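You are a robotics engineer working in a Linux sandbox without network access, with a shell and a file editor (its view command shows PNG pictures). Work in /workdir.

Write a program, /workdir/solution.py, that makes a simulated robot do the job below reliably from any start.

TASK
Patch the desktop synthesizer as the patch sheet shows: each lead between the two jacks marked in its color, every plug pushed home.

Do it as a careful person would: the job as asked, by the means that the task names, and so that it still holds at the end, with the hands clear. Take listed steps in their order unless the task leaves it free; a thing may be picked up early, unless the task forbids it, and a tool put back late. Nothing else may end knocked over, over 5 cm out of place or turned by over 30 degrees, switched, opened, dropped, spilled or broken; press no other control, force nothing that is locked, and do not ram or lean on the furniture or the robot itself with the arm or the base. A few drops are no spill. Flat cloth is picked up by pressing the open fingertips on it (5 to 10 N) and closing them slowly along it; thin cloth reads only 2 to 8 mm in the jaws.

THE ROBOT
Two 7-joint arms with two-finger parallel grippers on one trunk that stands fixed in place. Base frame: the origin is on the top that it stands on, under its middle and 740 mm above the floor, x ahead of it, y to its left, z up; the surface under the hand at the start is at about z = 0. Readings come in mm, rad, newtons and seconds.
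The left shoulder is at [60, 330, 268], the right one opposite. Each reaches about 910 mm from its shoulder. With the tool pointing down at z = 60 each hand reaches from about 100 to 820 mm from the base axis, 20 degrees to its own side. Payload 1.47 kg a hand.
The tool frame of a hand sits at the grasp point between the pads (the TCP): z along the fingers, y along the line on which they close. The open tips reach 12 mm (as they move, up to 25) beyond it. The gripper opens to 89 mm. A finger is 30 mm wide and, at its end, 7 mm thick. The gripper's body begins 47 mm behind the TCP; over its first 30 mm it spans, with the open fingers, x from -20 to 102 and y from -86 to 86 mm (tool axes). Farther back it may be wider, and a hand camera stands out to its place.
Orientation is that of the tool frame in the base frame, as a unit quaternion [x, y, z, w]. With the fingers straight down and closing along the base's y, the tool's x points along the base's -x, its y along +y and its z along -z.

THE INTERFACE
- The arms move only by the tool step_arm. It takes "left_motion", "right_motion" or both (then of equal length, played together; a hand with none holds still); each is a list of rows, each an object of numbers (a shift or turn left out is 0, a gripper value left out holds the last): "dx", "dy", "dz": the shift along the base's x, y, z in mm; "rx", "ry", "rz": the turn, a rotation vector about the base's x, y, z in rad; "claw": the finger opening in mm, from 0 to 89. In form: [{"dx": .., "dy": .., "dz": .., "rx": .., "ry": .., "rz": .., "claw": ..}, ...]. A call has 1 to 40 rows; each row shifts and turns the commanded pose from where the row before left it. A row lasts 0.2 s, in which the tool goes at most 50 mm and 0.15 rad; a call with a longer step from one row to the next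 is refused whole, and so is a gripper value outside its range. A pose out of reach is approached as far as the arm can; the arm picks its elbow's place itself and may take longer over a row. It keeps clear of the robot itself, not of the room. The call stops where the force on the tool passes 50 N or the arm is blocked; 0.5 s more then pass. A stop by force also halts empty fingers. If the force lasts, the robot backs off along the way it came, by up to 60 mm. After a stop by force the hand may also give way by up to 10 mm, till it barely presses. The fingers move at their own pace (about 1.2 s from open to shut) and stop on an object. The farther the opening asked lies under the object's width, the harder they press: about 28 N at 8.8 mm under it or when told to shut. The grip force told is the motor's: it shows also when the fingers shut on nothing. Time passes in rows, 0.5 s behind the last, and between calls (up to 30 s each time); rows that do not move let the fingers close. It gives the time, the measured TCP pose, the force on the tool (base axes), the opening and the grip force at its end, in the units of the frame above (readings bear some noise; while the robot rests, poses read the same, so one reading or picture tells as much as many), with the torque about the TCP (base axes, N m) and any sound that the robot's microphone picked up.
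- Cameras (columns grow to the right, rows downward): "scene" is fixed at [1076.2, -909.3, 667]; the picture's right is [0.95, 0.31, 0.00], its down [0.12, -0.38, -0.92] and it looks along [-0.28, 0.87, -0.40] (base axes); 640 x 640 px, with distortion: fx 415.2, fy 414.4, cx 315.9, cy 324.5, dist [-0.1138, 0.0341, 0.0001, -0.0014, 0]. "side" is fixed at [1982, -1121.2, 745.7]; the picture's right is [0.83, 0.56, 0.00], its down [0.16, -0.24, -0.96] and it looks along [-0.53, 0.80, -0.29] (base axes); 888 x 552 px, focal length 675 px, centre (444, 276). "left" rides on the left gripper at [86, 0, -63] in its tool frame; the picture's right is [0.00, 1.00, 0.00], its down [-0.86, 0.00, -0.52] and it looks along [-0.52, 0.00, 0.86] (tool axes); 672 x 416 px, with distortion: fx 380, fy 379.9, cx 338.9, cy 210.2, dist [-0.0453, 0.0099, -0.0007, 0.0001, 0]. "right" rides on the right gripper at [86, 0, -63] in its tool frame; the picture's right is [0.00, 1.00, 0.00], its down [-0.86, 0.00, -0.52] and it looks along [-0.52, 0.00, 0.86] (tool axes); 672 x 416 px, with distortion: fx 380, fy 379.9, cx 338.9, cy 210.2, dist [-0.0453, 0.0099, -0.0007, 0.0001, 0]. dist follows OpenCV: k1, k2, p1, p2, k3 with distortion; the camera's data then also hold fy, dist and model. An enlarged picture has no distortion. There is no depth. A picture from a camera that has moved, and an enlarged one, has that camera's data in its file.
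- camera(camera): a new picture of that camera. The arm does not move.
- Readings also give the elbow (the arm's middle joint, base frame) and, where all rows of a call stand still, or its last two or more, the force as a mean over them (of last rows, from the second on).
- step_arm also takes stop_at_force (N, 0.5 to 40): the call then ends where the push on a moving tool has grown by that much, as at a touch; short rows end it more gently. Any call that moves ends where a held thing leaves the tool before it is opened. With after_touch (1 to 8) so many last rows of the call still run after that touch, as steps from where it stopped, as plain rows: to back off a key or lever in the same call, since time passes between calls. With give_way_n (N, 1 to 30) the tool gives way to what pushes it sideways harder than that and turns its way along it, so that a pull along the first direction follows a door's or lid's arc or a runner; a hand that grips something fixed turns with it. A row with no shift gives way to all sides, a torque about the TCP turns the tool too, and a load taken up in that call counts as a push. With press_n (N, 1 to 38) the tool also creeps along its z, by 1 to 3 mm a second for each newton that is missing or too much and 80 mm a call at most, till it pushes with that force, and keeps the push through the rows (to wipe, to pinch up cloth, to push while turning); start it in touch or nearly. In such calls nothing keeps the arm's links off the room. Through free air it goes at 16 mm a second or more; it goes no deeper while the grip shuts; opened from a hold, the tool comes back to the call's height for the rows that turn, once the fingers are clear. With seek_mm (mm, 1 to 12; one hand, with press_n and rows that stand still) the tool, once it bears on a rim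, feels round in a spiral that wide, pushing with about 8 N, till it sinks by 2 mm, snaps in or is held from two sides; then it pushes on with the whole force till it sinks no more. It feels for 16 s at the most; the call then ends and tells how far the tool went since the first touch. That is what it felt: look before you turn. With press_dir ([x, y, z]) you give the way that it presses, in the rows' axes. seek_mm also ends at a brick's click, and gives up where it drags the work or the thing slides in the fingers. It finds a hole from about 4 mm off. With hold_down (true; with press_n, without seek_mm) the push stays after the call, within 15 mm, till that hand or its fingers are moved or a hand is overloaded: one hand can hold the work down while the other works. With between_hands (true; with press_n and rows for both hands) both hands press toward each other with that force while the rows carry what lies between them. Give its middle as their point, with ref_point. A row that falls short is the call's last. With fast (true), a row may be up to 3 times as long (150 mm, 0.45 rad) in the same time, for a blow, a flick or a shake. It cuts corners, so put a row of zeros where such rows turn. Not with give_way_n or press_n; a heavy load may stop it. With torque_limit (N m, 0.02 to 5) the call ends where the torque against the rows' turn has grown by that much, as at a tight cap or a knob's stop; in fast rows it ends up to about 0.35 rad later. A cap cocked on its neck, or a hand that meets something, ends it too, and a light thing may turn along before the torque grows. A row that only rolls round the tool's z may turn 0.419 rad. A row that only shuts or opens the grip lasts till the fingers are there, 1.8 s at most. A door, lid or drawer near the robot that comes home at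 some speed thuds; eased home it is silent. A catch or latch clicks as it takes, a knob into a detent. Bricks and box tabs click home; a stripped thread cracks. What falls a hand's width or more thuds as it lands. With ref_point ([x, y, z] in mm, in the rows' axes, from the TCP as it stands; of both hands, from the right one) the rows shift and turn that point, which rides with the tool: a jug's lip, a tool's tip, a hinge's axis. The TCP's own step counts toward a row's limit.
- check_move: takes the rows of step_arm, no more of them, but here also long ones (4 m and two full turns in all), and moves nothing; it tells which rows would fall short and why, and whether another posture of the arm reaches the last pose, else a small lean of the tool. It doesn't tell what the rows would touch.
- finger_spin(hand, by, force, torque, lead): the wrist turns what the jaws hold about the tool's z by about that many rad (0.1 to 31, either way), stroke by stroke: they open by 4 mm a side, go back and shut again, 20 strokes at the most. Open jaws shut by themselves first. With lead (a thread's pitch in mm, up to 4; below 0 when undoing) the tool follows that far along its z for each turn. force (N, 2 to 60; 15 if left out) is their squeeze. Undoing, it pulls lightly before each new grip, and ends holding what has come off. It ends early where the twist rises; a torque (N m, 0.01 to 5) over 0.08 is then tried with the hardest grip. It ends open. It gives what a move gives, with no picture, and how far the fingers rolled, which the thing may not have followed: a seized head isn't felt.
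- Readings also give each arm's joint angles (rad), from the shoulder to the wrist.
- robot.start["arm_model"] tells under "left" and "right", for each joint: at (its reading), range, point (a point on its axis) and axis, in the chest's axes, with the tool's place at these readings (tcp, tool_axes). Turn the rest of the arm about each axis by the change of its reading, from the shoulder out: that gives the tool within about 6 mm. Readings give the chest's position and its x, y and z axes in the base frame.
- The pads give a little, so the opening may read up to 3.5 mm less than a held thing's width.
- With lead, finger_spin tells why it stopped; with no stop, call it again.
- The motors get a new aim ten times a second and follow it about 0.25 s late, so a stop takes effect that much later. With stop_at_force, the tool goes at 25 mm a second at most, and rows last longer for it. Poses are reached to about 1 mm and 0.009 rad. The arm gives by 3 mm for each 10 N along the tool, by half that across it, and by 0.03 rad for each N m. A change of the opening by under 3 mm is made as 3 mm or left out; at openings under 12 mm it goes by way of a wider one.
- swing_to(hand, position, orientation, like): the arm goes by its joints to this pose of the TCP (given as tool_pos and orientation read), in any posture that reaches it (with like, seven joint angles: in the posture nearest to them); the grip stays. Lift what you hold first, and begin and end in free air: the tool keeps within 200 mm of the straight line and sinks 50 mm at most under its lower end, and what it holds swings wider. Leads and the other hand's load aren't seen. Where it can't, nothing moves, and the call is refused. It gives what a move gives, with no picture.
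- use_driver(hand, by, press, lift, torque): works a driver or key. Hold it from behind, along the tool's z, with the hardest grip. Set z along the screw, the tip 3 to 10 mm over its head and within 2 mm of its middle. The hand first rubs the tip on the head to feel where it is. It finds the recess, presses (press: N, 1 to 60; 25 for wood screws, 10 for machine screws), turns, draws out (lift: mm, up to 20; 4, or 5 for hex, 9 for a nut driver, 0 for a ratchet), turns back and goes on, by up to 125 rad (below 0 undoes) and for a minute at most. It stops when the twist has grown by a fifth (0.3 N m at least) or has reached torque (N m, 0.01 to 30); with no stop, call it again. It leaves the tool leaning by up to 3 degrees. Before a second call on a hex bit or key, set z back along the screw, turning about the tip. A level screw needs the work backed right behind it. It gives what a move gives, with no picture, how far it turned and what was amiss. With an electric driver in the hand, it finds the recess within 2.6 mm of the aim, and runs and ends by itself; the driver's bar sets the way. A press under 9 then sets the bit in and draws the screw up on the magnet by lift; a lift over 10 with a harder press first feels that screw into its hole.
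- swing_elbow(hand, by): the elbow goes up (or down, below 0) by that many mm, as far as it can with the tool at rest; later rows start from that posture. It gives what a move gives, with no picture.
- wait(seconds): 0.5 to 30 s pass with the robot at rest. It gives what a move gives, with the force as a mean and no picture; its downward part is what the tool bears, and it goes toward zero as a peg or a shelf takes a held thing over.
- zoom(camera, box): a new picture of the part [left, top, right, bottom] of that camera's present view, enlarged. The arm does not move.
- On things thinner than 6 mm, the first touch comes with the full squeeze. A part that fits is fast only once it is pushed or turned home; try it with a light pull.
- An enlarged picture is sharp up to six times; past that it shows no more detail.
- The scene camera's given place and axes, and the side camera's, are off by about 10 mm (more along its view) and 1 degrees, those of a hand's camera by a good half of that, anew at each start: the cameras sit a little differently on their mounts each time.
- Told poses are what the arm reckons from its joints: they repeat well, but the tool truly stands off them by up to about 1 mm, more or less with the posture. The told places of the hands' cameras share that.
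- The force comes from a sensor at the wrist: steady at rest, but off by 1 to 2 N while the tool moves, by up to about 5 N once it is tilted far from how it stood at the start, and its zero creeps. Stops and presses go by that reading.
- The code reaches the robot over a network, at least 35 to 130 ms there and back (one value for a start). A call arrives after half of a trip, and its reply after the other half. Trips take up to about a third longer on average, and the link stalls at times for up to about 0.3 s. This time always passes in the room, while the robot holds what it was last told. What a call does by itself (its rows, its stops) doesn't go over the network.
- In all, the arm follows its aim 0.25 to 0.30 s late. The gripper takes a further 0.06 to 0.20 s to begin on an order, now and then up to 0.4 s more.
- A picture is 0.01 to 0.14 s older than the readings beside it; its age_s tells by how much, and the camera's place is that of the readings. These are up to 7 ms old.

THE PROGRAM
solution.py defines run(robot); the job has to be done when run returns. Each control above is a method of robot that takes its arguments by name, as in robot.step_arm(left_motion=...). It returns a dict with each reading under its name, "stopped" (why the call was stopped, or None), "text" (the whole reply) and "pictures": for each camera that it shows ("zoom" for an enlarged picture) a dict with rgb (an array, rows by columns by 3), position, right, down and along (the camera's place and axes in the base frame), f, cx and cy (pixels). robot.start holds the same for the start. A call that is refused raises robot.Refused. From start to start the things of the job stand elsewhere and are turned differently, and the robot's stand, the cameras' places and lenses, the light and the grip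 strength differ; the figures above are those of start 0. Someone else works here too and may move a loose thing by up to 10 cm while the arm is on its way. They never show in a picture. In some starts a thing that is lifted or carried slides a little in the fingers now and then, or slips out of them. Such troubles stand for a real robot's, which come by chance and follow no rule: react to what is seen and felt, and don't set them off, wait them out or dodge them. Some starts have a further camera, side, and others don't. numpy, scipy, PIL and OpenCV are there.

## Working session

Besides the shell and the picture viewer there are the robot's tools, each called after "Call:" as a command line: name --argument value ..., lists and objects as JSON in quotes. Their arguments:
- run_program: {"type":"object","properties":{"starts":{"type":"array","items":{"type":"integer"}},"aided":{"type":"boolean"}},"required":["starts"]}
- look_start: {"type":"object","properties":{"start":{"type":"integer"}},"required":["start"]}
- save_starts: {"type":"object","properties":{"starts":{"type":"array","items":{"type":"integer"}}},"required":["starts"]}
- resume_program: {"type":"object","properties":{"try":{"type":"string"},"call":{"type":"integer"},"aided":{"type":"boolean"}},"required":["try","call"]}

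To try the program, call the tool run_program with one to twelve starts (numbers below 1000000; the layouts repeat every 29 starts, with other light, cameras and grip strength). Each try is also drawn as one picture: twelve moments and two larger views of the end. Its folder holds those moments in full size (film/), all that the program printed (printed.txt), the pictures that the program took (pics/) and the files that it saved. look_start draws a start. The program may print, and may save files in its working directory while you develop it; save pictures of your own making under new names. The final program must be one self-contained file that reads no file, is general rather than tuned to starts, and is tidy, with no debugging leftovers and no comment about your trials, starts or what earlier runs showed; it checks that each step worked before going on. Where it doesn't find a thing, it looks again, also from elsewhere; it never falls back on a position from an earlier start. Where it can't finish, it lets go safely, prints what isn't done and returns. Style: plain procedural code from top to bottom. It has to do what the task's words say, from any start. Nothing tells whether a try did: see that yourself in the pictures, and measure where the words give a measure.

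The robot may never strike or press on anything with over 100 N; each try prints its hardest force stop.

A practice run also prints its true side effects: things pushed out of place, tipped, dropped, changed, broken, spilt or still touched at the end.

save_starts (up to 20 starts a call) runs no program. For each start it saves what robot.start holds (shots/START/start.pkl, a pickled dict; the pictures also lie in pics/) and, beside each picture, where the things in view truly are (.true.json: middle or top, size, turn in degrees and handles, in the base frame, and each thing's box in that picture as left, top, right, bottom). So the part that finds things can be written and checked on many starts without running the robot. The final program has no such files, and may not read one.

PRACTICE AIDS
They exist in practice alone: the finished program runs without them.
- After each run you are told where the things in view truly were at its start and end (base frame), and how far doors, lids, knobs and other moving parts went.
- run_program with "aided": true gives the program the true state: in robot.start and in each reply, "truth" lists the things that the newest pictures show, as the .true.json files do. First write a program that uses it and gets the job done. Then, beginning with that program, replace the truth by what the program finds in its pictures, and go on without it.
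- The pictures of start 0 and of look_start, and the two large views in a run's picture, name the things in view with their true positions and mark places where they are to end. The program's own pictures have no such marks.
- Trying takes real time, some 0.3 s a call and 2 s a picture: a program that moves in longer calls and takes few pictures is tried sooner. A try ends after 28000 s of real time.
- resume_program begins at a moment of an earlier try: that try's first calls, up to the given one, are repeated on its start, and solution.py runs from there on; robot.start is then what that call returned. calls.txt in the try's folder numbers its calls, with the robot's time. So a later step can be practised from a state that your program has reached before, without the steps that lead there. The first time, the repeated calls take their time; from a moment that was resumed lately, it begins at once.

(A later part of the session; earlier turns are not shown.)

```bash
cd /workdir && cat src/e_synth.py src/f_sheet.py src/g_survey.py src/h_plug.py
```

```text
# ---------------------------------------------------------------- finding the synthesizer

def panel_pattern(pitch):
    """The panel as seen from above, rows from its front to its back."""
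    points = grid(np.zeros(3), heading(0), heading(np.pi / 2), SYNTH_HALF[0] + 6, SYNTH_HALF[1] + 6, pitch)
    u, v = points[..., 0], points[..., 1]
    pattern = MODULE_RGB[np.clip((u + 216) // 54, 0, 7).astype(int)]
    pattern[(np.abs(u) > 216) | (np.abs(v) > 72)] = (40, 28, 22)
    pattern[(np.abs(u) > SYNTH_HALF[0]) | (np.abs(v) > SYNTH_HALF[1] + 1)] = (185, 140, 90)
    return pattern.astype(np.float32)


def synth_guesses(views, centre, reach, yaws):
    """Places where the pictures look like the panel, the best first."""
    pitch, found = 4.0, []
    pattern = panel_pattern(pitch)
    blurred = [cv2.GaussianBlur(view.rgb, (0, 0), 1.0) for view in views]
    for yaw in yaws:
        points = grid(np.r_[centre[:2], PANEL_HEIGHT], heading(yaw), heading(yaw + np.pi / 2),
                      reach + SYNTH_HALF[0], reach + SYNTH_HALF[1], pitch)
        score = sum(np.maximum(0, cv2.matchTemplate(sample(view, points, image).astype(np.float32), pattern,
                                                    cv2.TM_CCOEFF_NORMED)) ** 2
                    for view, image in zip(views, blurred))
        row, column = np.unravel_index(score.argmax(), score.shape)
        found.append((score.max(), frame(points[row + len(pattern) // 2, column + pattern.shape[1] // 2], yaw)))
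    guesses = []
    for _, guess in sorted(found, key=lambda item: -item[0]):
        if all(abs(wrap(guess.yaw - g.yaw)) > 0.2 for g in guesses):
            guesses.append(guess)
    return guesses[:4]


def jack_pattern(jack, pitch, blur):
    """A jack from above: hole, nut and a printed ring that stands out from its module."""
    radius = np.linalg.norm(grid(np.zeros(3), heading(0), heading(np.pi / 2), 7.5, 7.5, pitch), axis=-1)
    light = MODULE_RGB[JACK_SLOTS[jack][0]].mean() > 128
    pattern = np.select([radius < 2, radius < 4.3, radius < 6.2], [0, 0.5, 0 if light else 1], 0.8 if light else 0.1)
    return cv2.GaussianBlur(pattern.astype(np.float32), (0, 0), blur / pitch)


def peak_of(score):
    """Row and column of the highest value, to a fraction of a cell; None at the border."""
    row, column = np.unravel_index(score.argmax(), score.shape)
    if not (0 < row < score.shape[0] - 1 and 0 < column < score.shape[1] - 1):
        return None
    lines = score[row - 1:row + 2, column], score[row, column - 1:column + 2]
    return np.array([row, column]) + [0.5 * (a - c) / (a - 2 * b + c - 1e-9) for a, b, c in lines]


def spot_jacks(view, synth, reach):
    """Pixels of the jacks that show within reach of where they are expected, as (view, jack, pixel)."""
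    grey = cv2.cvtColor(view.rgb, cv2.COLOR_RGB2GRAY).astype(np.float32)
    places, spots, pitch = to_base(synth, JACKS), [], 0.4
    for jack in np.flatnonzero(in_picture(view, places, 8)):
        if jack in S.seated:
            continue
        pixel_size = np.linalg.norm(places[jack] - view.told[0]) / view.f
        points = grid(places[jack], synth.axes[:, 0], synth.axes[:, 1], reach + 7.5, reach + 7.5, pitch)
        score = cv2.matchTemplate(sample(view, points, grey), jack_pattern(jack, pitch, 0.3 + 0.6 * pixel_size),
                                  cv2.TM_CCOEFF_NORMED)
        peak = peak_of(score)
        if peak is not None and score.max() > 0.68:
            offset = (peak[::-1] - (len(score) - 1) / 2) * pitch
            spots.append((view, jack, project(view, places[jack] + synth.axes[:, :2] @ offset)))
    return spots


def spot_errors(spots, synth, mounts):
    """How far each spotted jack lies from its expected pixel, in mm at the jack."""
    errors = []
    for view, jack, pixel in spots:
        place = to_base(synth, JACKS[jack])
        size = np.linalg.norm(place - view.told[0]) / view.f
        errors.append((project(view, place, mounts[view.hand]) - pixel) * size)
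    return np.array(errors).reshape(-1, 2)


def fit_synth(views, guess, reaches=(14, 5)):
    """The synthesizer's place that fits the jacks in the pictures, and the jacks that agree with it."""
    synth, spots = guess, []
    for reach in reaches:
        spots = [spot for view in views for spot in spot_jacks(view, synth, reach)]
        if len(spots) < 3:
            return guess, []

        def moved(x, synth=synth):
            return frame(synth.origin + [x[0], x[1], 0], synth.yaw + x[2] / 200)

        fit = least_squares(lambda x: spot_errors(spots, moved(x), S.mount).ravel(), np.zeros(3), loss="soft_l1")
        synth = moved(fit.x)
    return synth, [s for s, e in zip(spots, spot_errors(spots, synth, S.mount)) if np.linalg.norm(e) < 2.5]


def find_synth(views, centre=(330, 0), reach=300, yaws=np.radians(np.arange(0, 360, 4))):
    """The synthesizer's place and the jacks seen on it, from the picture that shows it best."""
    fits = [fit_synth([view], guess, (20, 6)) for guess in synth_guesses(views, centre, reach, yaws) for view in views]
    return max(fits, key=lambda fit: len(fit[1]))


def calibrate(views):
    """Fit the cameras' mounts and the synthesizer's place to the jacks seen from several sides."""
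    spots = [spot for view in views for spot in fit_synth([view], S.synth, (22, 5))[1]]
    if min(len({id(s[0]) for s in spots if s[0].hand == hand}) for hand in HANDS) < 3:
        return False
    first = S.synth

    def unpack(x):
        scale = [1, 1, 1, 0.002, 0.002, 0.002]
        return frame(first.origin + x[:3], first.yaw + x[3] / 200), dict(left=x[4:10] * scale, right=x[10:] * scale)

    def misfit(x):
        return np.r_[spot_errors(spots, *unpack(x)).ravel(), x[4:] / 40]

    fit = least_squares(misfit, np.zeros(16), loss="soft_l1", f_scale=0.4)
    S.synth, S.mount = unpack(fit.x)
    return np.median(np.abs(fit.fun)) < 0.6


# ---------------------------------------------------------------- reading the sheet

def sheet_slope(sheet):
    return sheet.axes @ [0, np.cos(SHEET_LEAN), np.sin(SHEET_LEAN)]


def on_sheet(sheet, across, up):
    return sheet.origin + np.multiply.outer(across, sheet.axes[:, 0]) + np.multiply.outer(up, sheet_slope(sheet))


def sheet_pattern(pitch):
    """The sheet's face without its dots and words: paper, the drawn modules and the legend's swatches."""
    points = grid(np.array([0, 155.0, 0]), heading(0), heading(np.pi / 2), 205, 145, pitch)
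    across, up = points[..., 0], points[..., 1]
    u, v = across / DRAWING_SCALE, (up - DRAWING_MIDDLE) / DRAWING_SCALE
    pattern = MODULE_RGB[np.clip((u + 216) // 54, 0, 7).astype(int)]
    pattern[(np.abs(u) > 216) | (np.abs(v) > 74)] = MODULE_RGB[0]
    pattern[(np.abs(np.abs(across + 76) - 103) < 22) & (np.abs(up - 71) < 59)] *= 0.55
    return cv2.GaussianBlur(pattern.astype(np.float32), (0, 0), 0.7)


def match_sheet(views, guess, yaws, backs, reach, pitch):
    """The best place for the sheet among the yaws and backward shifts, up to reach sideways, and its score."""
    pattern, best = sheet_pattern(pitch), (0.0, guess)
    for yaw in yaws:
        for back in backs:
            sheet = frame(to_base(guess, [0, back, 0]), guess.yaw + yaw)
            points = grid(on_sheet(sheet, 0.0, 155.0), sheet.axes[:, 0], sheet_slope(sheet), 205 + reach, 145, pitch)
            score = np.mean([np.maximum(0, cv2.matchTemplate(sample(view, points).astype(np.float32), pattern,
                                                             cv2.TM_CCOEFF_NORMED)[0]) ** 2 for view in views], 0)
            if score.max() > best[0]:
                aside = (score.argmax() - (len(score) - 1) / 2) * pitch
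                best = score.max(), frame(to_base(sheet, [aside, 0, 0]), sheet.yaw)
    return np.sqrt(best[0]), best[1]


def fit_sheet(views, guess):
    for yaw_step, back_step, pitch in ((0.04, 7, 3.0), (0.012, 2, 1.5)):
        steps = np.arange(-3, 4)
        score, guess = match_sheet(views, guess, steps * yaw_step, steps * back_step, 4 * back_step + 4, pitch)
    return score, guess


def find_sheet(views):
    """The sheet stands somewhere behind the synthesizer and faces about the same way."""
    behind = frame(S.synth.origin * [1, 1, 0], S.synth.yaw)
    _, guess = match_sheet(views, behind, np.arange(-7, 8) * 0.08, np.arange(70, 380, 14), 240, 6.0)
    return fit_sheet(views, guess)


def mean_colour(view, sheet, across, up, radius):
    return np.median(sample(view, grid(on_sheet(sheet, across, up), sheet.axes[:, 0], sheet_slope(sheet),
                                       radius, radius, 0.8)).reshape(-1, 3), 0)


def read_sheet(view, sheet):
    """The pair of jacks for each colour, or None where the dots are not all plain to see."""
    across, up = JACKS[:, 0] * DRAWING_SCALE, DRAWING_MIDDLE + JACKS[:, 1] * DRAWING_SCALE
    if not in_picture(view, on_sheet(sheet, across, up), 6).all():
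        return None
    shades = np.array([*COLOURS.values(), UNMARKED])
    patch = {}
    for jack in range(len(JACKS)):
        paper = np.max([mean_colour(view, sheet, across[jack], height, 2) for height in (136.5, 283.0)], 0)
        seen = mean_colour(view, sheet, across[jack], up[jack], 2.4) / np.maximum(paper, 1)
        gain = np.clip(shades @ seen / (shades ** 2).sum(1), 0.65, 1.4)
        misfit = np.linalg.norm(seen - gain[:, None] * shades, axis=1)
        if misfit.min() > 0.3:
            return None
        if misfit.argmin() < len(COLOURS):
            patch.setdefault(list(COLOURS)[misfit.argmin()], []).append(jack)
    return patch if patch and all(len(jacks) == 2 for jacks in patch.values()) else None


# ---------------------------------------------------------------- getting to know the table

def survey():
    """Find the synthesizer and the sheet from high above; gives the pictures that showed them."""
    for hand in HANDS:
        position, axes = pose_now(hand)
        if position[2] < 330:
            glide(hand, [(np.r_[position[:2], 335], axes)])
    for x, y, height in ((320, 200, 650), (260, 150, 700), (400, 260, 620)):
        for hand in sorted(HANDS, key=lambda h: abs(pose_now(h)[0][1])):
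            travel_to_pose(hand, viewpoint(np.array([x, y if hand == "left" else -y, 0]), 0, 0, height))
        views = [look(hand) for hand in HANDS]
        synth, spots = find_synth(views)
        if len(spots) < 8:
            continue
        S.synth = synth
        score, sheet = find_sheet(views)
        if score > 0.4:
            S.sheet, S.free_height = sheet, ARCH_HEIGHT
            return views
    raise Setback("the synthesizer and its sheet were not found")


def look_from(hand, target, yaw, slant, distance):
    """A list with the picture from that viewpoint, empty where the hand cannot get there."""
    return [look(hand)] if travel_to_pose(hand, viewpoint(target, yaw, slant, distance)) else []


def look_round(target, twist=0.0):
    """Pictures of a place from three sides, by the hand that has it at a good distance."""
    for hand in sorted(HANDS, key=lambda h: abs(np.linalg.norm(target - foot_of(h)) - 400)):
        park(other_hand(hand))
        outward = yaw_of(target - foot_of(hand)) + twist
        views = [view for yaw in (-0.9, 0, 0.9) for view in look_from(hand, target, outward + yaw, 0.28, 430)]
        if len(views) > 1:
            return views
    return []


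def panel_views(hand, twist):
    foot = S.arms[hand].points[0]
    u = np.clip(to_frame(S.synth, [400, foot[1] / 3, 0])[0], -100, 100)
    target = to_base(S.synth, [u, -24, 0])
    views = []
    for yaw, slant, distance in ((-1.4, 0.5, 380), (-0.5, 0.6, 400), (0.4, 0.25, 360), (1.4, 0.5, 380)):
        views += look_from(hand, target, yaw_of(target - foot) + yaw + twist, slant, distance)
    return views


def calibrate_hands():
    """Let each hand look at the panel from several sides, till its camera is known well; gives the pictures."""
    for twist in (0.0, 0.3, -0.3):
        views = []
        for hand in HANDS:
            park(other_hand(hand))
            set_grip(hand, READY_OPENING)
            views += panel_views(hand, twist)
        if calibrate(views):
            return views
        survey()
    raise Setback("the jacks could not be measured")


def read_patch():
    """Read the sheet until two pictures agree."""
    readings = []
    for hand in HANDS[::-1]:
        park(other_hand(hand))
        for aside, slant in ((0.15, 0.65), (-0.15, 0.55), (0.45, 0.7), (-0.45, 0.7)):
            for view in look_from(hand, on_sheet(S.sheet, 0.0, 255.0), S.sheet.yaw - np.pi / 2 + aside, slant, 420):
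                score, sheet = fit_sheet([view], S.sheet)
                if score < 0.45:
                    score, sheet = find_sheet([view])
                if score < 0.45:
                    continue
                S.sheet, patch = sheet, read_sheet(view, sheet)
                if patch and patch in readings:
                    return patch
                readings.append(patch)
    raise Setback("the sheet could not be read")

# ---------------------------------------------------------------- finding plugs

def learn_colours(hand, views):
    """A table for this camera: how likely each colour of pixel shows each lead, judged by the panel's white."""
    points = to_base(S.synth, [[54 * module - 189 + u, v, 0] for module in (0, 3)
                               for u in range(-20, 21, 5) for v in range(-66, 30, 6)])
    seen = np.concatenate([sample(view, points[None])[0][in_picture(view, points, 3)]
                           for view in views if view.hand == hand]).astype(float)
    cast = seen[seen.max(1) < 250].sum(0)
    white = np.percentile(seen[:, 1], 62) * cast / cast[1]
    kinds = [(shade, 0.5 if name == "white" else 0.3, (0, 0.08, 0.18)) for name, shade in COLOURS.items()]
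    kinds += [(shade, 0.25, (0, 0.05)) for shade in BACKGROUNDS]
    levels = np.arange(4, 256, 8, dtype=np.float32)
    pixels = np.stack(np.meshgrid(levels, levels, levels, indexing="ij"), -1).reshape(-1, 3)
    odds = []
    for shade, dimmest, glosses in kinds:
        shown = np.array([np.minimum(white * gain * (np.array(shade) + gloss), 255)
                          for gain in np.geomspace(dimmest, 1.4, 16) for gloss in glosses], np.float32)
        spread = 5 + 0.035 * np.linalg.norm(shown, axis=1)
        odds.append((np.exp(-0.5 * (pair_distances(pixels, shown) / spread) ** 2) / spread ** 3).mean(1))
    total, S.colour_table[hand] = sum(odds) + 2e-7, {}
    for odd, (name, shade) in zip(odds, COLOURS.items()):
        strength = (pixels / white).min(1) if name == "white" else np.ptp(pixels / white, axis=1) / np.ptp(shade)
        S.colour_table[hand][name] = (strength * odd / total).astype(np.float32).reshape(32, 32, 32)


def likeness(view, colour, size):
    """How much each pixel shows the lead, from 0 to 1, with size pixels to the mm; the sheet is left out."""
    rgb = cv2.GaussianBlur(view.rgb, (0, 0), 0.6) >> 3
    image = S.colour_table[view.hand][colour][rgb[..., 0], rgb[..., 1], rgb[..., 2]]
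    nearby = cv2.dilate(cv2.GaussianBlur(image, (0, 0), 1.5 * size), np.ones((int(24 * size) | 1,) * 2, np.uint8))
    image = np.minimum(image / np.maximum(0.8 * nearby, 0.25), 1)
    face = on_sheet(S.sheet, *np.mgrid[-SHEET_HALF_WIDTH:SHEET_HALF_WIDTH:22j, 0:300:16j])
    face = project(view, face[in_picture(view, face, -300)])
    if len(face):
        cv2.fillConvexPoly(image, cv2.convexHull(face.astype(np.int32)), 0)
    return cv2.GaussianBlur(image, (0, 0), 0.5 * size)


def plug_template():
    """Spots inside and round a plug's outline, as rows (from the tip, sideways, bulge of a rim, weight)."""
    sides = (-1, 1)
    groups = [(0.5, [(s, w, 0) for s in (18, 23, 27, 31, 36) for w in (-4.4, 0, 4.4)]),
              (0.2, [(15.2, w, -np.sqrt(25 - w * w)) for w in (-3.5, 3.5)] + [(17, 0, 0)]),
              (0.15, [(41.5, 2.5 * w, 3) for w in sides]), (0.15, [(s, 0, 0) for s in (46, 50, 54, 58)]),
              (-0.5, [(s, w * k, 0) for s in (18, 23, 27, 31, 36) for w in (6.8, 9) for k in sides]),
              (-0.3, [(s, w, -np.sqrt(25 - w * w)) for s in (12.7, 10, 7) for w in (-3.5, 0, 3.5)]),
              (-0.2, [(s, 4.4 * w, 2) for s in (45.5, 49, 54) for w in sides])]
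    return np.array([(*spot, weight / len(spots)) for weight, spots in groups for spot in spots])


def plug_scores(views, images, points, axes):
    """How well the two best pictures show a plug at each point with each axis; 1 is a perfect match."""
    from_tip, sideways, bulge, weights = plug_template().T
    scores = [np.zeros(len(points))]
    for view, image in zip(views, images):
        sight = unit(points - view.told[0])
        across = np.cross(axes, sight)
        slant = np.abs((axes * sight).sum(1)) / np.maximum(np.linalg.norm(across, axis=1), 0.3)
        along = POINT_TO_TIP - from_tip - slant[:, None] * bulge
        spots = points[:, None] + along[..., None] * axes[:, None] + sideways[:, None] * unit(across)[:, None]
        scores.append(sample(view, spots, image) @ weights * in_picture(view, points, 4))
    return np.sort(scores, axis=0)[-2:].mean(0) - 0.0004 * np.abs(points[:, 2] - 10)


def blob_pixels(image, size):
    """Where the colour lies about as thick as a plug's barrel."""
    thick = cv2.GaussianBlur(image, (0, 0), 3.5 * size) - 0.8 * cv2.GaussianBlur(image, (0, 0), 12 * size)
    window = np.ones((int(16 * size) | 1,) * 2, np.uint8)
    rows, columns = np.nonzero((thick == cv2.dilate(thick, window)) & (thick > 0.25))
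    order = np.argsort(-thick[rows, columns])
    return np.c_[columns, rows][order]


def fit_plug(views, images, points):
    """The best plug near a row of points, as (score, point, axis)."""
    axes = np.array([np.cos(dip) * heading(yaw) - np.sin(dip) * UP for dip in (0.1, 0.6, 1.1)
                     for yaw in np.radians(np.arange(0, 360, 12))])
    points, axes = np.repeat(points, len(axes), 0), np.tile(axes, (len(points), 1))
    scores = plug_scores(views, images, points, axes)
    first, fits, random = axes[scores.argmax()], [], np.random.default_rng(0)
    if scores.max() < 0.15:
        return scores.max(), points[0], first
    for way in (1, -1):
        best = np.where(way * axes @ first > 0, scores, -1).argmax()
        point, axis = points[best], axes[best]
        for spread in (3, 3, 2, 2, 1.4, 1, 0.7, 0.5):
            tried = point + spread * random.normal(size=(160, 3)), unit(axis + spread / 14 * random.normal(size=(160, 3)))
            good = np.argsort(-plug_scores(views, images, *tried))[:12]
            point, axis = tried[0][good].mean(0), unit(tried[1][good].mean(0))
        fits.append((plug_scores(views, images, point[None], axis[None])[0], point, axis))
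    return max(fits, key=lambda fit: fit[0])


def find_plugs(colour, views, centre, reach, least):
    """The loose plugs of that colour within reach of the centre, the plainest first."""
    sizes = [view.f / (1.1 * view.told[0][2]) for view in views]
    images = [likeness(view, colour, size) for view, size in zip(views, sizes)]
    found = []
    for view, image, size in zip(views, images, sizes):
        tried = 0
        for pixel in blob_pixels(image, size):
            camera, sight = ray(view, pixel)
            points = camera + np.outer((np.arange(5, 125, 7) - camera[2]) / min(sight[2], -0.1), sight)
            points = points[(np.linalg.norm((points - centre)[:, :2], axis=1) < reach) & (sheet_distance(points) > 0)]
            known = any(np.linalg.norm(np.cross(plug.point - camera, sight)) < 9 for plug in found if plug.score > 0.6)
            if len(points) and not known and tried < 8:
                tried += 1
                score, point, axis = fit_plug(views, images, points)
                found.append(SimpleNamespace(score=score, point=point, axis=axis))
    plugs, taken = [], [to_base(S.synth, JACKS[jack] + 13 * UP) for jack in S.seated]
    for plug in sorted(found, key=lambda plug: -plug.score):
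        if plug.score > least and all(np.linalg.norm(plug.point - point) > 14 for point in taken):
            plugs.append(plug)
            taken.append(plug.point)
    return plugs


# ---------------------------------------------------------------- the plug in the fingers

def held_axis(tilt):
    return np.array([np.sin(tilt), 0.0, np.cos(tilt)])


def outline_points(tip, tilt):
    """The foremost points of the pin and of the barrel, as the hand's camera sees them (tool frame)."""
    axis, near = held_axis(tilt), held_axis(tilt + np.pi / 2)
    return np.array([tip + 0.8 * near, tip - PIN_LENGTH * axis + 4.9 * near])


def strip_points(view, tip, tilt):
    """A grid along the held plug, 0.1 mm a cell: rows from 10 mm before the tip backward, columns sideways."""
    points = grid(tip - 7 * held_axis(tilt), heading(np.pi / 2), -held_axis(tilt), 6, 17, 0.1)
    return points @ view.tool[1].T + view.tool[0]


def nearest_row(view, points, point):
    pixel = project(view, view.tool[0] + view.tool[1] @ point)
    return int(np.linalg.norm(project(view, points[:, 60]) - pixel, axis=1).argmin())


def rim_row(strip, expected, reach):
    """The row where the barrel begins, and how plain that edge is."""
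    rows, columns = np.arange(expected - reach, min(expected + reach, len(strip) - 22)), np.arange(25, 96)
    edge = rows[:, None] + (0.67 * (50 - np.sqrt(2500 - (columns - 60) ** 2))).astype(int)
    roots = np.sqrt(cv2.GaussianBlur(strip, (0, 0), 2.0) + 4)
    contrast = np.percentile(np.linalg.norm(roots[edge + 3, columns] - roots[edge - 3, columns], axis=2), 40, axis=1)
    return rows[contrast.argmax()], contrast.max()


def tip_cell(strip, rim):
    """Row and column where the pin ends: it is where the strip's middle stops differing from its sides."""
    roots = np.sqrt(cv2.GaussianBlur(strip, (0, 0), 1.2) + 4)
    part, best = slice(rim - 85, rim - 10), None
    for column in range(45, 76):
        sides = roots[:, column - 28:column - 21].mean(1), roots[:, column + 22:column + 29].mean(1)
        rest = np.linalg.norm(roots[:, column - 17:column + 18] - (sides[0] + sides[1])[:, None] / 2, axis=2)
        score = rest[part].mean() - 0.5 * np.linalg.norm(sides[0] - sides[1], axis=1)[part].mean()
        if best is None or score > best[0]:
            best = score, column, rest
    _, column, rest = best
    middle = rest[:rim - 40, 11:24].mean(1)[::-1]
    level = max(0.45 * np.percentile(middle[:60], 70), 0.22)
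    row = rim - 41 - np.cumsum(np.minimum(middle, 2 * level) - level).argmax()
    weights = rest[row + 3:row + 15].mean(0) ** 2
    return row, column + weights @ np.arange(-17, 18) / weights.sum()


def held_picture(hand, tip, around=()):
    position, axes = pose_now(hand)
    corners = tip + np.array([[x, y, z] for x in (-12, 12) for y in (-14, 14) for z in (-22, 10)])
    return look_closer(hand, np.array([*(corners @ axes.T + position), *around]))


def measure_held(hand, by_pin):
    """The tip of the plug in the tool frame and its tilt from the tool's z; None where they don't show."""
    pinch = np.array([-11.8 if by_pin else -9.3, 0.0, 22.0])  # the point of the pads that it has turned about
    tip, tilt = pinch + 31 * held_axis(0.4), 0.4
    view = held_picture(hand, tip)
    note_view("held", view)
    points = strip_points(view, tip, tilt)
    strip = sample(view, points).astype(np.float32)
    rim, contrast = rim_row(strip, nearest_row(view, points, outline_points(tip, tilt)[1]), 75)
    if contrast < 0.5:
        return None
    row, column = tip_cell(strip, rim)
    seen = project(view, np.array([points[row, int(round(column))], points[rim, 60]]))

    def misfit(x):
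        pixels = project(view, outline_points(x[:3], x[3]) @ view.tool[1].T + view.tool[0]) - seen
        return np.r_[pixels[0], pixels[1, 1], np.cross(x[:3] - pinch, held_axis(x[3]))[1]]

    fit = least_squares(misfit, np.r_[tip, tilt])
    note("held", fit.x[:3], "tilt", np.degrees(fit.x[3]), "contrast", contrast)
    return fit.x[:3], fit.x[3]
```

```bash
cd /workdir && cat src/i_plan.py src/j_handle.py
```

```text
# ---------------------------------------------------------------- planning a plug's way
#
# A plug is picked up lying and is stood up in the fingers by pushing it against the synthesizer's front: its pin
# against the wall, or, in a light grip, its back against the top edge.  Only then does the gripper fit between
# the seated plugs.  A station is (place of the plug's point, yaw, lean) of the tool.

def station_pose(station, held=GRIP_POINT):
    axes = tool_axes(*station[1:])
    return station[0] - axes @ held, axes


def foot_of(hand):
    return S.arms[hand].points[0] * [1, 1, 0]


def wrist_turn(hand, station):
    return wrap(station[1] - yaw_of(station[0] - foot_of(hand)))


def way_through(hand, stations):
    """Stations in short steps; the way goes round the arm's foot and keeps the wrist off its stop."""
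    foot, way = foot_of(hand), []
    for a, b in zip(stations, stations[1:]):
        turns = wrist_turn(hand, a), wrist_turn(hand, b)
        radii = [min(260, np.linalg.norm((s[0] - foot)[:2])) for s in (a, b)]
        steps = int(np.ceil(max(np.linalg.norm(b[0] - a[0]) / 40, abs(turns[1] - turns[0]) / 0.25,
                                abs(b[2] - a[2]) / 0.15, 1)))
        for share in np.arange(1, steps + 1) / steps:
            out = a[0] + (b[0] - a[0]) * share - foot
            out[:2] *= max(1, np.interp(share, (0, 1), radii) / np.linalg.norm(out[:2]))
            way.append((foot + out, yaw_of(out) + np.interp(share, (0, 1), turns), a[2] + (b[2] - a[2]) * share))
    return way


def raised(station, height):
    return np.r_[station[0][:2], height], station[1], station[2]


def station_now(hand):
    position, axes = pose_now(hand)
    yaw = yaw_of(axes[:, 1]) + np.pi / 2
    return position + axes @ GRIP_POINT, yaw, np.arcsin(axes[:, 2] @ heading(yaw))


def dip_of(plug):
    return np.arcsin(-plug.axis[2])


def pick_station(plug):
    """Only a corner of the pads takes the barrel, so that the plug can turn in them."""
    lean = min(np.clip(PICK_LEAN - dip_of(plug), 0, PICK_LEAN), np.pi / 2 - UPRIGHT_TILT - dip_of(plug))
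    return plug.point, yaw_of(plug.axis), lean


def pivot_stations(u, by_pin):
    """Before the push against the front, at its end, and clear of the wall again."""
    places = ((33, 6), (8, 6), (27, 14)) if by_pin else ((10.4, 18), (10.4, -18), (26, -10))
    yaw = S.synth.yaw + (np.pi / 2 if by_pin else -np.pi / 2)
    return [(to_base(S.synth, [u, -SYNTH_HALF[1] - gap, z]), yaw, 0.0) for gap, z in places]


def jack_station(jack, yaw, height, tilt=UPRIGHT_TILT):
    """The plug upright, with its tip so high over the jack."""
    return to_base(S.synth, JACKS[jack] + UP * (height + POINT_TO_TIP)), yaw, -tilt


def arch_points():
    """Points along the cables of the finished leads."""
    points, angle = [np.array([[0, 0, -999.0]])], np.linspace(0, np.pi, 13)[:, None]
    for colour in set(S.seated.values()):
        ends = JACKS[[jack for jack in S.seated if S.seated[jack] == colour]]
        if len(ends) == 2:
            height = 0.45 * np.sqrt(max(CABLE_LENGTH ** 2 - ((ends[1] - ends[0]) ** 2).sum(), 0))
            points.append(ends[0] + (ends[1] - ends[0]) * (1 - np.cos(angle)) / 2 + UP * (35 + height * np.sin(angle)))
    return to_base(S.synth, np.concatenate(points))


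def brushing(station, arches):
    """How much the gripper would push into the cables; the camera, which can hook them, counts most."""
    position, axes = station_pose(station)
    spheres = np.array(FINGER_SPHERES + GRIPPER_SPHERES, float)
    depth = spheres[:, 3] + 15 - pair_distances(spheres[:, :3] @ axes.T + position, arches).min(1)
    return np.maximum(depth, 0) @ np.where(spheres[:, 0] > 50, 4, 1) / 150


def hidden(station, jack, arches):
    """How near the seated plugs and their cables come to the camera's line of sight to the jack."""
    position, axes = station_pose(station)
    sight = np.linspace(position + axes @ CAMERA_IN_TOOL, to_base(S.synth, JACKS[jack]), 20)
    things = np.concatenate([arches] + [to_base(S.synth, JACKS[[j]] + [[0, 0, 8], [0, 0, 22]]) for j in S.seated])
    return max(0, 18 - pair_distances(sight, things).min()) / 6


def winding(hand, stations, other_end, tethered):
    """The cable leaves the fingers away from the camera: the cost of its going round them, and of its twist."""
    places = np.array([station[0] for station in stations])
    outward, toward = [np.unwrap(np.arctan2(d[:, 1], d[:, 0])) for d in (places - foot_of(hand), other_end - places)]
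    turns = wrap(np.array([station[1] for station in stations]) - outward)
    angles = outward + turns + np.pi - toward
    angles += wrap(angles[0]) - angles[0]
    twist = angles[-1] - angles[0] - (toward[-1] - toward[0])
    cost = 0.15 * np.abs(angles) + np.maximum(0, np.abs(angles) - 1.9) + 5 * np.maximum(0, np.abs(angles) - 2.6)
    return cost.sum() + 0.3 * abs(twist) * tethered + 0.1 * np.abs(np.diff(turns)).sum()


def feet_distance(points):
    return pair_distances(np.atleast_2d(points)[:, :2], np.array([(0, 0)] + [foot_of(h)[:2] for h in HANDS])).min()


def on_table(place):
    return cv2.pointPolygonTest(S.table, place[:2], True) > -10


def crowding(points, colour):
    """Grows as the points near the other leads that lie about."""
    others = [np.linspace(p[0].point, p[-1].point, 20) for c, p in S.lying.items() if c != colour and p]
    nearest = min([pair_distances(np.atleast_2d(points), line).min() for line in others], default=70)
    return max(0, 70 - nearest) / 20


def lying_cost(plug, colour):
    """What speaks against leaving a plug so to be picked up later; None if it could not be."""
    place = plug.point
    if room_at(place[None])[0] < 40 or feet_distance(place) < 120 or not on_table(place):
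        return None
    pose = station_pose(pick_station(plug))
    takers = sum(len(postures(S.arms[hand], pose, PARKED, count=16, least_bend=-1)) > 0 for hand in HANDS)
    if takers == 0:
        return None
    return crowding(place, colour) + max(0, 190 - feet_distance(place)) / 50 + 0.2 * (2 - takers)


def loose_end(jack, yaw):
    """The other plug of a lead as it comes to lie, that way from its seated plug."""
    place = (to_base(S.synth, JACKS[jack]) + LOOSE_END_REACH * heading(yaw)) * [1, 1, 0] + 9 * UP
    return SimpleNamespace(point=place, axis=np.cos(LOOSE_END_DIP) * heading(yaw) - np.sin(LOOSE_END_DIP) * UP, score=0)


def resting_places(jack, colour):
    """Ways for the loose end to lie while its other plug sits in the jack, as (cost, plug), with the next pick in mind."""
    seated = S.seated
    key = jack, frozenset({*seated, jack}), tuple(np.round(S.synth.origin / 20))
    if key not in S.resting_places:
        S.seated, S.resting_places[key] = {**seated, jack: colour}, []
        for angle in np.radians(np.arange(-75, 76, 15)):
            plug = loose_end(jack, S.synth.yaw - np.pi / 2 + angle)
            cost = lying_cost(plug, colour)
            sequel = None if cost is None else plan_plug(colour, [plug], patience=20)
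            if sequel is not None:
                S.resting_places[key].append((cost + 0.1 * angle ** 2 + 0.5 * (sequel.cost - 1), plug))
        S.seated = seated
    return S.resting_places[key]


def carry_stations(pick, pivot, resting_place, height):
    """From the pick to over the pivot; a lead that hangs free is laid down on the way."""
    lifted = raised(pick, pick[0][2] + 30)
    if resting_place is None:
        height = max(110, lifted[0][2] + 110 * (room_at(pick[0][None])[0] < 30))
        nearer = raised((0.6 * pick[0] + 0.4 * pivot[0], pick[1], 0), height)
        return [pick, lifted, raised(lifted, height - 20), nearer, raised(pivot, height), raised(pivot, 85)]
    high = raised((pick[0] - 60 * heading(pick[1]), *pick[1:]), height)
    over = raised((resting_place + 70 * heading(pivot[1]), *pivot[1:]), height)
    low = raised((0.3 * over[0] + 0.7 * pivot[0], *pivot[1:]), 160)
    return [pick, lifted, high, over, raised(over, 250), low, raised(pivot, 85)]


def transfer_stations(pivot_end, jack, yaw, arches, tilt=UPRIGHT_TILT):
    """From the pivot to just over the jack, high enough to pass the cables on the way."""
    over = jack_station(jack, yaw, 9, tilt)
    near = pair_distances(arches[:, :2], np.linspace(pivot_end[0], over[0], 10)[:, :2]).min(1) < 35
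    height = np.clip(arches[near, 2].max(initial=0) + 35, 135, 225)
    return [pivot_end, raised(pivot_end, height), raised(over, height), over]


def hanging_clear(way, arches, flip=0.0):
    """Whether a lead that hangs from the fingers passes everything on the level part of the way."""
    top = max(s[0][2] for s in way)
    points = np.array([s[0] - reach * heading(s[1] + flip) - UP * drop for s in way if s[0][2] > top - 1
                       for reach, drop in ((70, 60), (75, 130), (75, 200), (75, 255))])
    feet = pair_distances(points[:, :2], np.array([foot_of(hand)[:2] for hand in HANDS]))
    return min(room_at(points).min() - 25, feet.min() - 90, pair_distances(points, arches).min() - 45) > 0


def follow(hand, tracks, stations):
    """Let the arm follow stations from each (first posture, present posture, worst awkwardness) that can."""
    first, q, worst = tracks
    arm = S.arms[hand]
    for station in stations:
        if len(q):
            q, reached = solve_joints(arm, q, station_pose(station), 5)
            good = reached & (limit_margin(arm, q) > 0.14) & (clearance(arm, q, PARKED) > 0)
            first, q, worst = first[good], q[good], np.maximum(worst, awkwardness(arm, q))[good]
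    return first, q, worst


def first_tracks(hand, pick, standing):
    """Postures over the plug, unlike each other, followed down to it; or only the present one."""
    over = raised(pick, HOVER_HEIGHT)
    if standing:
        q = joints(hand)[None]
        return follow(hand, (q, q, np.zeros(1)), way_through(hand, [station_now(hand), over, pick]))
    starts = []
    for q in postures(S.arms[hand], station_pose(over), PARKED, ARCH_HEIGHT):
        if all(np.abs(q - other).max() > 0.35 for other in starts):
            starts.append(q)
    starts = np.array(starts[:8]).reshape(-1, 7)
    return follow(hand, (starts, starts, np.zeros(len(starts))), way_through(hand, [over, pick]))


def seated_jack(colour):
    return next((jack for jack in S.patch[colour] if jack in S.seated), None)


def ways_to_seat(colour, arches):
    """All choices of jack, place of the lead's other end, pivot and last yaw, with what speaks against each."""
    yaws, anchor = S.synth.yaw + np.arange(12) * np.pi / 6, seated_jack(colour)
    pivots = {(u, by_pin): pivot_stations(u, by_pin) for u in range(-200, 201, 25) for by_pin in (False, True)
              if all(abs(JACKS[j, 0] - u) > 20 or JACKS[j, 1] > -40 for j in S.seated)}
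    pivot_costs = {key: brushing(p[0], arches) + brushing(p[1], arches) + 0.8 * (anchor is None and not key[1])
                   for key, p in pivots.items()}
    shortest, longest = (165, 235) if anchor is None else (70, 190)
    ways = []
    for jack in set(S.patch[colour]) - {anchor}:
        last_costs = {yaw: brushing(jack_station(jack, yaw, -PIN_LENGTH), arches)
                      + hidden(jack_station(jack, yaw, 5), jack, arches) for yaw in yaws}
        if anchor is None:
            places = [(cost, plug.point) for cost, plug in resting_places(jack, colour)]
        else:
            places = [(0, to_base(S.synth, JACKS[anchor]))]
        for place_cost, place in places:
            for key, pivot in pivots.items():
                span = np.linalg.norm((pivot[0][0] - place)[:2])
                if span < longest + 20:
                    cost = (place_cost + pivot_costs[key] + max(0, shortest - span, span - longest) / 40
                            + abs(key[0] - JACKS[jack, 0]) / 400)
                    ways += [(cost + last_costs[yaw], jack, tuple(place), key, yaw) for yaw in yaws]
    return ways


def plan_plug(colour, plugs, standing=None, patience=80):
    """The best plan found to seat one of these plugs, or None; a standing hand starts from its present posture."""
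    arches, tethered = arch_points(), seated_jack(colour) is not None
    ways = ways_to_seat(colour, arches)
    choices, picked, carried = [], {}, {}
    for hand in [standing] if standing else HANDS:
        switch = 0.4 * (np.abs(joints(other_hand(hand)) - PARKED).max() > 0.35)
        for index, plug in enumerate(plugs):
            pick = pick_station(plug)
            picked[hand, index] = first_tracks(hand, pick, standing)
            if len(picked[hand, index][0]) == 0:
                continue
            for cost, jack, place, key, yaw in ways:
                stations = [pick] * tethered + [pivot_stations(*key)[0], jack_station(jack, yaw, 0)]
                if max(abs(wrist_turn(hand, station)) for station in stations[-2:]) < 2.95:
                    cost += switch + winding(hand, stations, np.array(place), tethered) + picked[hand, index][2].min()
                    choices.append((cost, hand, index, jack, place, key, yaw))
    best, tried = None, 0
    for cost, hand, index, jack, place, key, yaw in sorted(choices, key=lambda choice: choice[0]):
        if tried > 8 * patience or best and (cost > best.cost or tried > patience):
            break
        pivot, resting_place = pivot_stations(*key), None if tethered else np.array(place)
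        if (hand, index, place, key) not in carried:
            carried[hand, index, place, key] = plan_carry(hand, picked[hand, index], plugs[index], pivot,
                                                          resting_place, arches)
            tried += 1
        tracks, carry = carried[hand, index, place, key]
        if carry is None:
            continue
        stations = transfer_stations(pivot[2], jack, yaw, arches) + [jack_station(jack, yaw, -PIN_LENGTH)]
        first, _, worst = follow(hand, tracks, way_through(hand, stations + [raised(stations[-1], HOVER_HEIGHT)]))
        tried += 0.5
        if len(first):
            cost += worst.min() - picked[hand, index][2].min()
            if best is None or cost < best.cost:
                best = SimpleNamespace(cost=cost, hand=hand, posture=first[worst.argmin()], plug=plugs[index],
                                       pick=pick_station(plugs[index]), jack=jack, carry=carry, pivot=pivot, yaw=yaw,
                                       by_pin=key[1], resting_place=resting_place)
    return best


def plan_carry(hand, tracks, plug, pivot, resting_place, arches):
    """The tracks that get through the pivot and the way there; None for the way where there is none."""
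    for height in (330, 400, 480):
        way = way_through(hand, carry_stations(pick_station(plug), pivot[0], resting_place, height))
        if resting_place is None or hanging_clear(way, arches):
            tracks = follow(hand, tracks, way + way_through(hand, way[-1:] + pivot))
            return tracks, way if len(tracks[0]) else None
    return tracks, None


def laying_places(colour):
    """Where to put a lead down for a better pick: (cost, held plug's place, its yaw, the far plug's place)."""
    if seated_jack(colour) is not None:
        return [(cost, plug.point, yaw_of(plug.axis), None) for cost, plug in resting_places(seated_jack(colour), colour)]
    places = []
    for u in range(-180, 181, 60):
        for v in (-125, -165, -205):
            far = to_base(S.synth, [u, v, 0]) * [1, 1, 0] + BARREL_RADIUS * UP
            for angle in np.radians([0, 20, -20, 180, 160, 200]):
                yaw = S.synth.yaw + angle
                line = np.linspace(far, far + (CABLE_LENGTH + 2 * POINT_TO_CABLE) * heading(yaw), 12)
                if room_at(line).min() > 25 and feet_distance(line) > 90 and on_table(line[-1]):
                    cost = lying_cost(SimpleNamespace(point=far, axis=-heading(yaw)), colour)
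                    if cost is not None:
                        places.append((cost + 0.1 * crowding(line, colour), line[-1], yaw, far))
    return places


def plan_move(colour, plugs, standing=None):
    """A plan to take a plug in any grip and lay its lead down where it can be picked up properly, or None."""
    arches, choices = arch_points(), []
    places = laying_places(colour)
    for hand in [standing] if standing else HANDS:
        for plug in plugs:
            depth = plug.point - 4 * np.cos(dip_of(plug)) * UP
            for flip, lean in ((0, min(0, pick_station(plug)[2])), (np.pi, 0)):
                pick = depth, yaw_of(plug.axis) + flip, lean
                tracks = first_tracks(hand, pick, standing)
                if len(tracks[0]):
                    choices += [(place[0] + tracks[2].min(), hand, plug, pick, flip, tracks, place) for place in places]
    best = None
    for cost, hand, plug, pick, flip, tracks, (place_cost, place, yaw, far) in sorted(choices, key=lambda c: c[0])[:150]:
        if best and cost > best.cost:
            break
        down = place + UP * (10 + POINT_TO_TIP * abs(plug.axis[2])), yaw + flip, pick[2]
        for height in (330, 400, 480) if far is not None else (max(105, pick[0][2] + 60),):
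            stations = [pick, raised(pick, height), raised(down, height), down]
            if far is not None:
                stations[2:3] = [(far + reach * heading(yaw) + z * UP, *down[1:])
                                 for reach, z in ((45, height), (45, 270), (180, 170), (262, 75))]
            way = way_through(hand, stations)
            if far is None or hanging_clear(way, arches, flip):
                first, _, worst = follow(hand, tracks, way + way_through(hand, [down, raised(down, HOVER_HEIGHT)]))
                if len(first) and (best is None or place_cost + worst.min() < best.cost):
                    laid = [SimpleNamespace(point=place, axis=heading(yaw), score=0)]
                    laid += [] if far is None else [SimpleNamespace(point=far, axis=-heading(yaw), score=0)]
                    best = SimpleNamespace(cost=place_cost + worst.min(), hand=hand, posture=first[worst.argmin()],
                                           plug=plug, pick=pick, jack=None, by_pin=True, carry=way, laid=laid)
                break
    return best

# ---------------------------------------------------------------- handling a plug

def go_along(hand, way, step=25.0, held=GRIP_POINT, **options):
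    """Move along the stations; anything that stops the hand is a setback."""
    stopped = glide(hand, [station_pose(station, held) for station in way], step, **options)
    if stopped:
        raise Setback("the hand was stopped: " + stopped)


def can_follow(hand, way):
    q = joints(hand)[None]
    return len(follow(hand, (q, q, np.zeros(1)), way)[0]) > 0


def settle(hand, pose, tolerance):
    """Correct what is left of the way to a pose close by."""
    for _ in range(4):
        if np.linalg.norm(pose_now(hand)[0] - pose[0]) > tolerance:
            glide(hand, [pose], 4)


def holds_plug(hand):
    return LIGHT_GRIP + 0.4 < S.reading[hand + "_grip_width"] < 2 * BARREL_RADIUS + 2


def check_grip(hand):
    if not holds_plug(hand):
        raise Setback("the fingers hold no plug (%.1f mm)" % S.reading[hand + "_grip_width"])


def pick_up(plan):
    """A plug that lies flat is taken with the fingertips just off the surface, which they feel for."""
    hand, pick = plan.hand, plan.pick
    above = raised(pick, pick[0][2] + 16)
    go_along(hand, way_through(hand, [station_now(hand), raised(pick, HOVER_HEIGHT), above]), 35)
    command("wait", seconds=0.5)
    settle(hand, station_pose(above), 1.2)
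    feel = 3.0 * (abs(plan.plug.axis[2]) < 0.14 and plan.jack is not None)
    if glide(hand, [shifted(station_pose(pick), -feel * UP)], 3, stop_at_force=4):
        note("touched at", (pose_now(hand)[0] - station_pose(pick)[0]))
        glide(hand, [shifted(pose_now(hand), UP)])
    else:
        note("no touch", feel)
        settle(hand, station_pose(pick), 0.7)
    set_grip(hand, 0 if plan.by_pin else LIGHT_GRIP)
    note_held("picked", hand)
    check_grip(hand)


def stand_up(plan):
    """Turn the plug in the fingers against the synthesizer's front; gives its tip and tilt in the tool."""
    hand, inward = plan.hand, S.synth.axes[:, 1]
    start, end, clear = [station_pose(station) for station in plan.pivot]
    go_along(hand, plan.pivot[:1], 5, stop_at_force=6)
    settle(hand, start, 0.8)
    note_held("start", hand)
    for further in (0, 3, 6):
        if plan.by_pin:
            glide(hand, [shifted(end, further * inward)], 4, stop_at_force=16)
        else:
            glide(hand, [end], 5, stop_at_force=10)
            note_held("down", hand)
            check_grip(hand)
            glide(hand, [shifted(end, 5 * inward)], 1.2, stop_at_force=2.5)
            set_grip(hand, 0)
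        note_held("turned", hand)
        check_grip(hand)
        glide(hand, [clear], 8)
        held = measure_held(hand, plan.by_pin)
        if held is not None and np.radians(5) < held[1] < np.radians(30 if plan.by_pin and further < 6 else 36):
            return held
        if not plan.by_pin:
            break
    raise Setback("the plug did not stand up in the fingers")


def aim(hand, jack, tip, tilt):
    """Where the camera sees the jack, and where the tip is now that the plug may have slid a little."""
    place = to_base(S.synth, JACKS[jack])
    view = held_picture(hand, tip, place + 15 * np.array([[1, 1, 0], [1, -1, 0], [-1, 1, 0], [-1, -1, 0]]))
    note_view("aim", view, jack=jack, tip=tip, tilt=tilt)
    points = strip_points(view, tip, tilt)
    expected = nearest_row(view, points, outline_points(tip, tilt)[1])
    slid = (expected - rim_row(sample(view, points).astype(np.float32), expected, 45)[0]) / 10
    spots = [spot for spot in spot_jacks(view, S.synth, 5) if spot[1] == jack]
    note("aim slid", slid, "spotted", len(spots))
    if not spots:
        spots = spot_jacks(look(hand), S.synth, 5)
    if not spots:
        raise Setback("the jack is not where it was")
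    offsets = []
    for seen_in, number, pixel in spots:
        camera, sight = ray(seen_in, pixel)
        offsets.append(camera + sight * (place[2] - camera[2]) / sight[2] - to_base(S.synth, JACKS[number]))
    offset = np.median(offsets, 0)
    note("hole offset", offset, len(spots))
    S.synth = frame(S.synth.origin + 0.3 * offset, S.synth.yaw)
    return place + offset, tip + 1.3 * slid * held_axis(tilt) * (abs(slid) > 0.5)


def tip_depth(hand, tip, hole):
    position, axes = pose_now(hand)
    return (hole - position - axes @ tip)[2]


def enter(hand, tip, hole):
    """Feel for the panel beside the jack, which tells how far off the tip is, and put the pin in; gives the tip."""
    axes = pose_now(hand)[1]

    def over(place, height):
        return place + height * UP - axes @ tip, axes

    beside = hole + 5 * axes[:, 1]
    glide(hand, [over(beside, 4.5)], 4)
    if not glide(hand, [over(beside, -6)], 1.2, stop_at_force=3):
        raise Setback("the pin did not meet the panel")
    sight = unit(tip - CAMERA_IN_TOOL)
    note("touch", tip_depth(hand, tip, hole), force_now(hand) - S.force_zero)
    tip = tip + sight * (tip_depth(hand, tip, hole) / (axes @ sight)[2])
    glide(hand, [shifted(pose_now(hand), 4 * UP), over(hole, 4)], 4)
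    for height in (2.8, 1.6):
        glide(hand, [over(hole, height)], 2)
    note("before", pose_now(hand)[0] + pose_now(hand)[1] @ tip - hole)
    glide(hand, [over(hole, -5.5)], 1.2, stop_at_force=5)
    note("entered", tip_depth(hand, tip, hole), force_now(hand) - S.force_zero)
    if tip_depth(hand, tip, hole) < 2.5:
        step_rows(hand, [{}] * 2, press_n=9, press_dir=[0, 0, -1], seek_mm=3)
        note("sought", tip_depth(hand, tip, hole), force_now(hand) - S.force_zero, S.reading["text"].splitlines()[-2:])
    if tip_depth(hand, tip, hole) < 2.5:
        raise Setback("the pin did not find the jack")
    return tip


def press(hand, most, travel_limit):
    """Push down in steps, giving way sideways, till the plug snaps in; tells whether it did."""
    height, snapped, waited = pose_now(hand)[0][2], False, 0
    while not snapped and waited < 4 and height - pose_now(hand)[0][2] < travel_limit:
        force = force_now(hand) - S.force_zero
        down = np.clip(0.35 * (most - force[2]), 0, 2.2)
        waited += down < 1
        if step_rows(hand, [dict(dx=0.22 * force[0], dy=0.22 * force[1], dz=-down)]):
            break
        snapped = "snap" in S.reading["text"]
        note("press %.1f" % (height - pose_now(hand)[0][2]), force_now(hand) - S.force_zero, snapped)
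    for _ in range(2):
        force = force_now(hand) - S.force_zero
        if np.linalg.norm(force) > 5:
            step_rows(hand, [dict(dx=0.15 * force[0], dy=0.15 * force[1], dz=0.27 * force[2])])
    return snapped


def push_in(hand, jack, tip, tilt):
    """Put the held plug into the jack and press it home, with a new grip if it slides or sticks."""
    hole, tip = aim(hand, jack, tip, tilt)
    S.force_zero = force_now(hand)
    tip = enter(hand, tip, hole)
    note_held("in", hand)
    if press(hand, 30, PIN_LENGTH + 2.5 - tip_depth(hand, tip, hole)):
        note("home", tip_depth(hand, tip, hole), "tip off", (pose_now(hand)[0] + pose_now(hand)[1] @ tip - hole) @ tool_axes(station_now(hand)[1], 0))
        return
    note_held("stuck", hand)
    yaw = station_now(hand)[1]
    for _ in range(2):
        set_grip(hand, READY_OPENING)
        position, axes = hole + 18 * UP, tool_axes(yaw, -0.2)
        pose = position - axes @ [-5, 0, 24.4], axes
        glide(hand, [pose], 3, stop_at_force=8)
        set_grip(hand, 0)
        note_held("regrip", hand)
        check_grip(hand)
        if press(hand, 40, 12):
            return
    raise Setback("the plug did not go home")


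def let_go(hand):
    set_grip(hand, READY_OPENING)
    here = station_now(hand)
    go_along(hand, [raised(here, here[0][2] + 30)], 10)
    go_along(hand, [raised(here, max(HOVER_HEIGHT, here[0][2] + 30))])


def carry_out(colour, plan):
    hand, first = plan.hand, seated_jack(colour) is None
    pick_up(plan)
    go_along(hand, plan.carry)
    check_grip(hand)
    if plan.jack is None:
        S.lying[colour] = plan.laid
    else:
        tip, tilt = stand_up(plan)
        stations = transfer_stations(plan.pivot[2], plan.jack, plan.yaw, arch_points(), tilt)
        stations[-1:] = [raised(stations[-1], stations[-1][0][2] + 15)]
        held = tip - POINT_TO_TIP * held_axis(tilt)
        go_along(hand, way_through(hand, stations), held=held)
        go_along(hand, [jack_station(plan.jack, plan.yaw, 9, tilt)], 5, held, stop_at_force=6)
        check_grip(hand)
        push_in(hand, plan.jack, tip, tilt)
        S.seated[plan.jack] = colour
        S.lying[colour] = []
        if first:
            S.lying[colour] = [loose_end(plan.jack, yaw_of(plan.resting_place - to_base(S.synth, JACKS[plan.jack])))]
    let_go(hand)


def put_down(hand, colour):
    """After a setback: lay down in front of the synthesizer what the fingers may hold, and lift the hand clear."""
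    if 1.5 < S.reading[hand + "_grip_width"] < READY_OPENING - 4:
        glide(hand, [shifted(pose_now(hand), 25 * UP)], 8)
        here = station_now(hand)
        high = raised(here, max(here[0][2], 200 if room_at(here[0][None] * [1, 1, 0])[0] < 0 else 110))
        places = [place[:3] for place in laying_places(colour)] if seated_jack(colour) is not None else []
        for u in range(-200, 201, 50):
            for v in (-190, -160, -130):
                place = to_base(S.synth, [u, v, -PANEL_HEIGHT])
                cost = 4 + np.linalg.norm((place - here[0])[:2]) / 60 + (v + 190) / 40 + crowding(place, colour)
                places += [(cost, place, yaw) for yaw in (here[1], S.synth.yaw - np.pi / 2) if on_table(place)]
        for _, place, yaw in sorted(places, key=lambda item: item[0]):
            down = raised((place, yaw, 0.25), 32)
            way = way_through(hand, [here, high, raised(down, high[0][2]), raised(down, 55)])
            if can_follow(hand, way + [down]):
                glide(hand, [station_pose(station) for station in way])
                glide(hand, [shifted(pose_now(hand), -23 * UP)], 5, stop_at_force=4)
                break
    set_grip(hand, READY_OPENING)
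    here = station_now(hand)
    glide(hand, [station_pose(raised(here, max(HOVER_HEIGHT + 30, here[0][2])))], 15)
```

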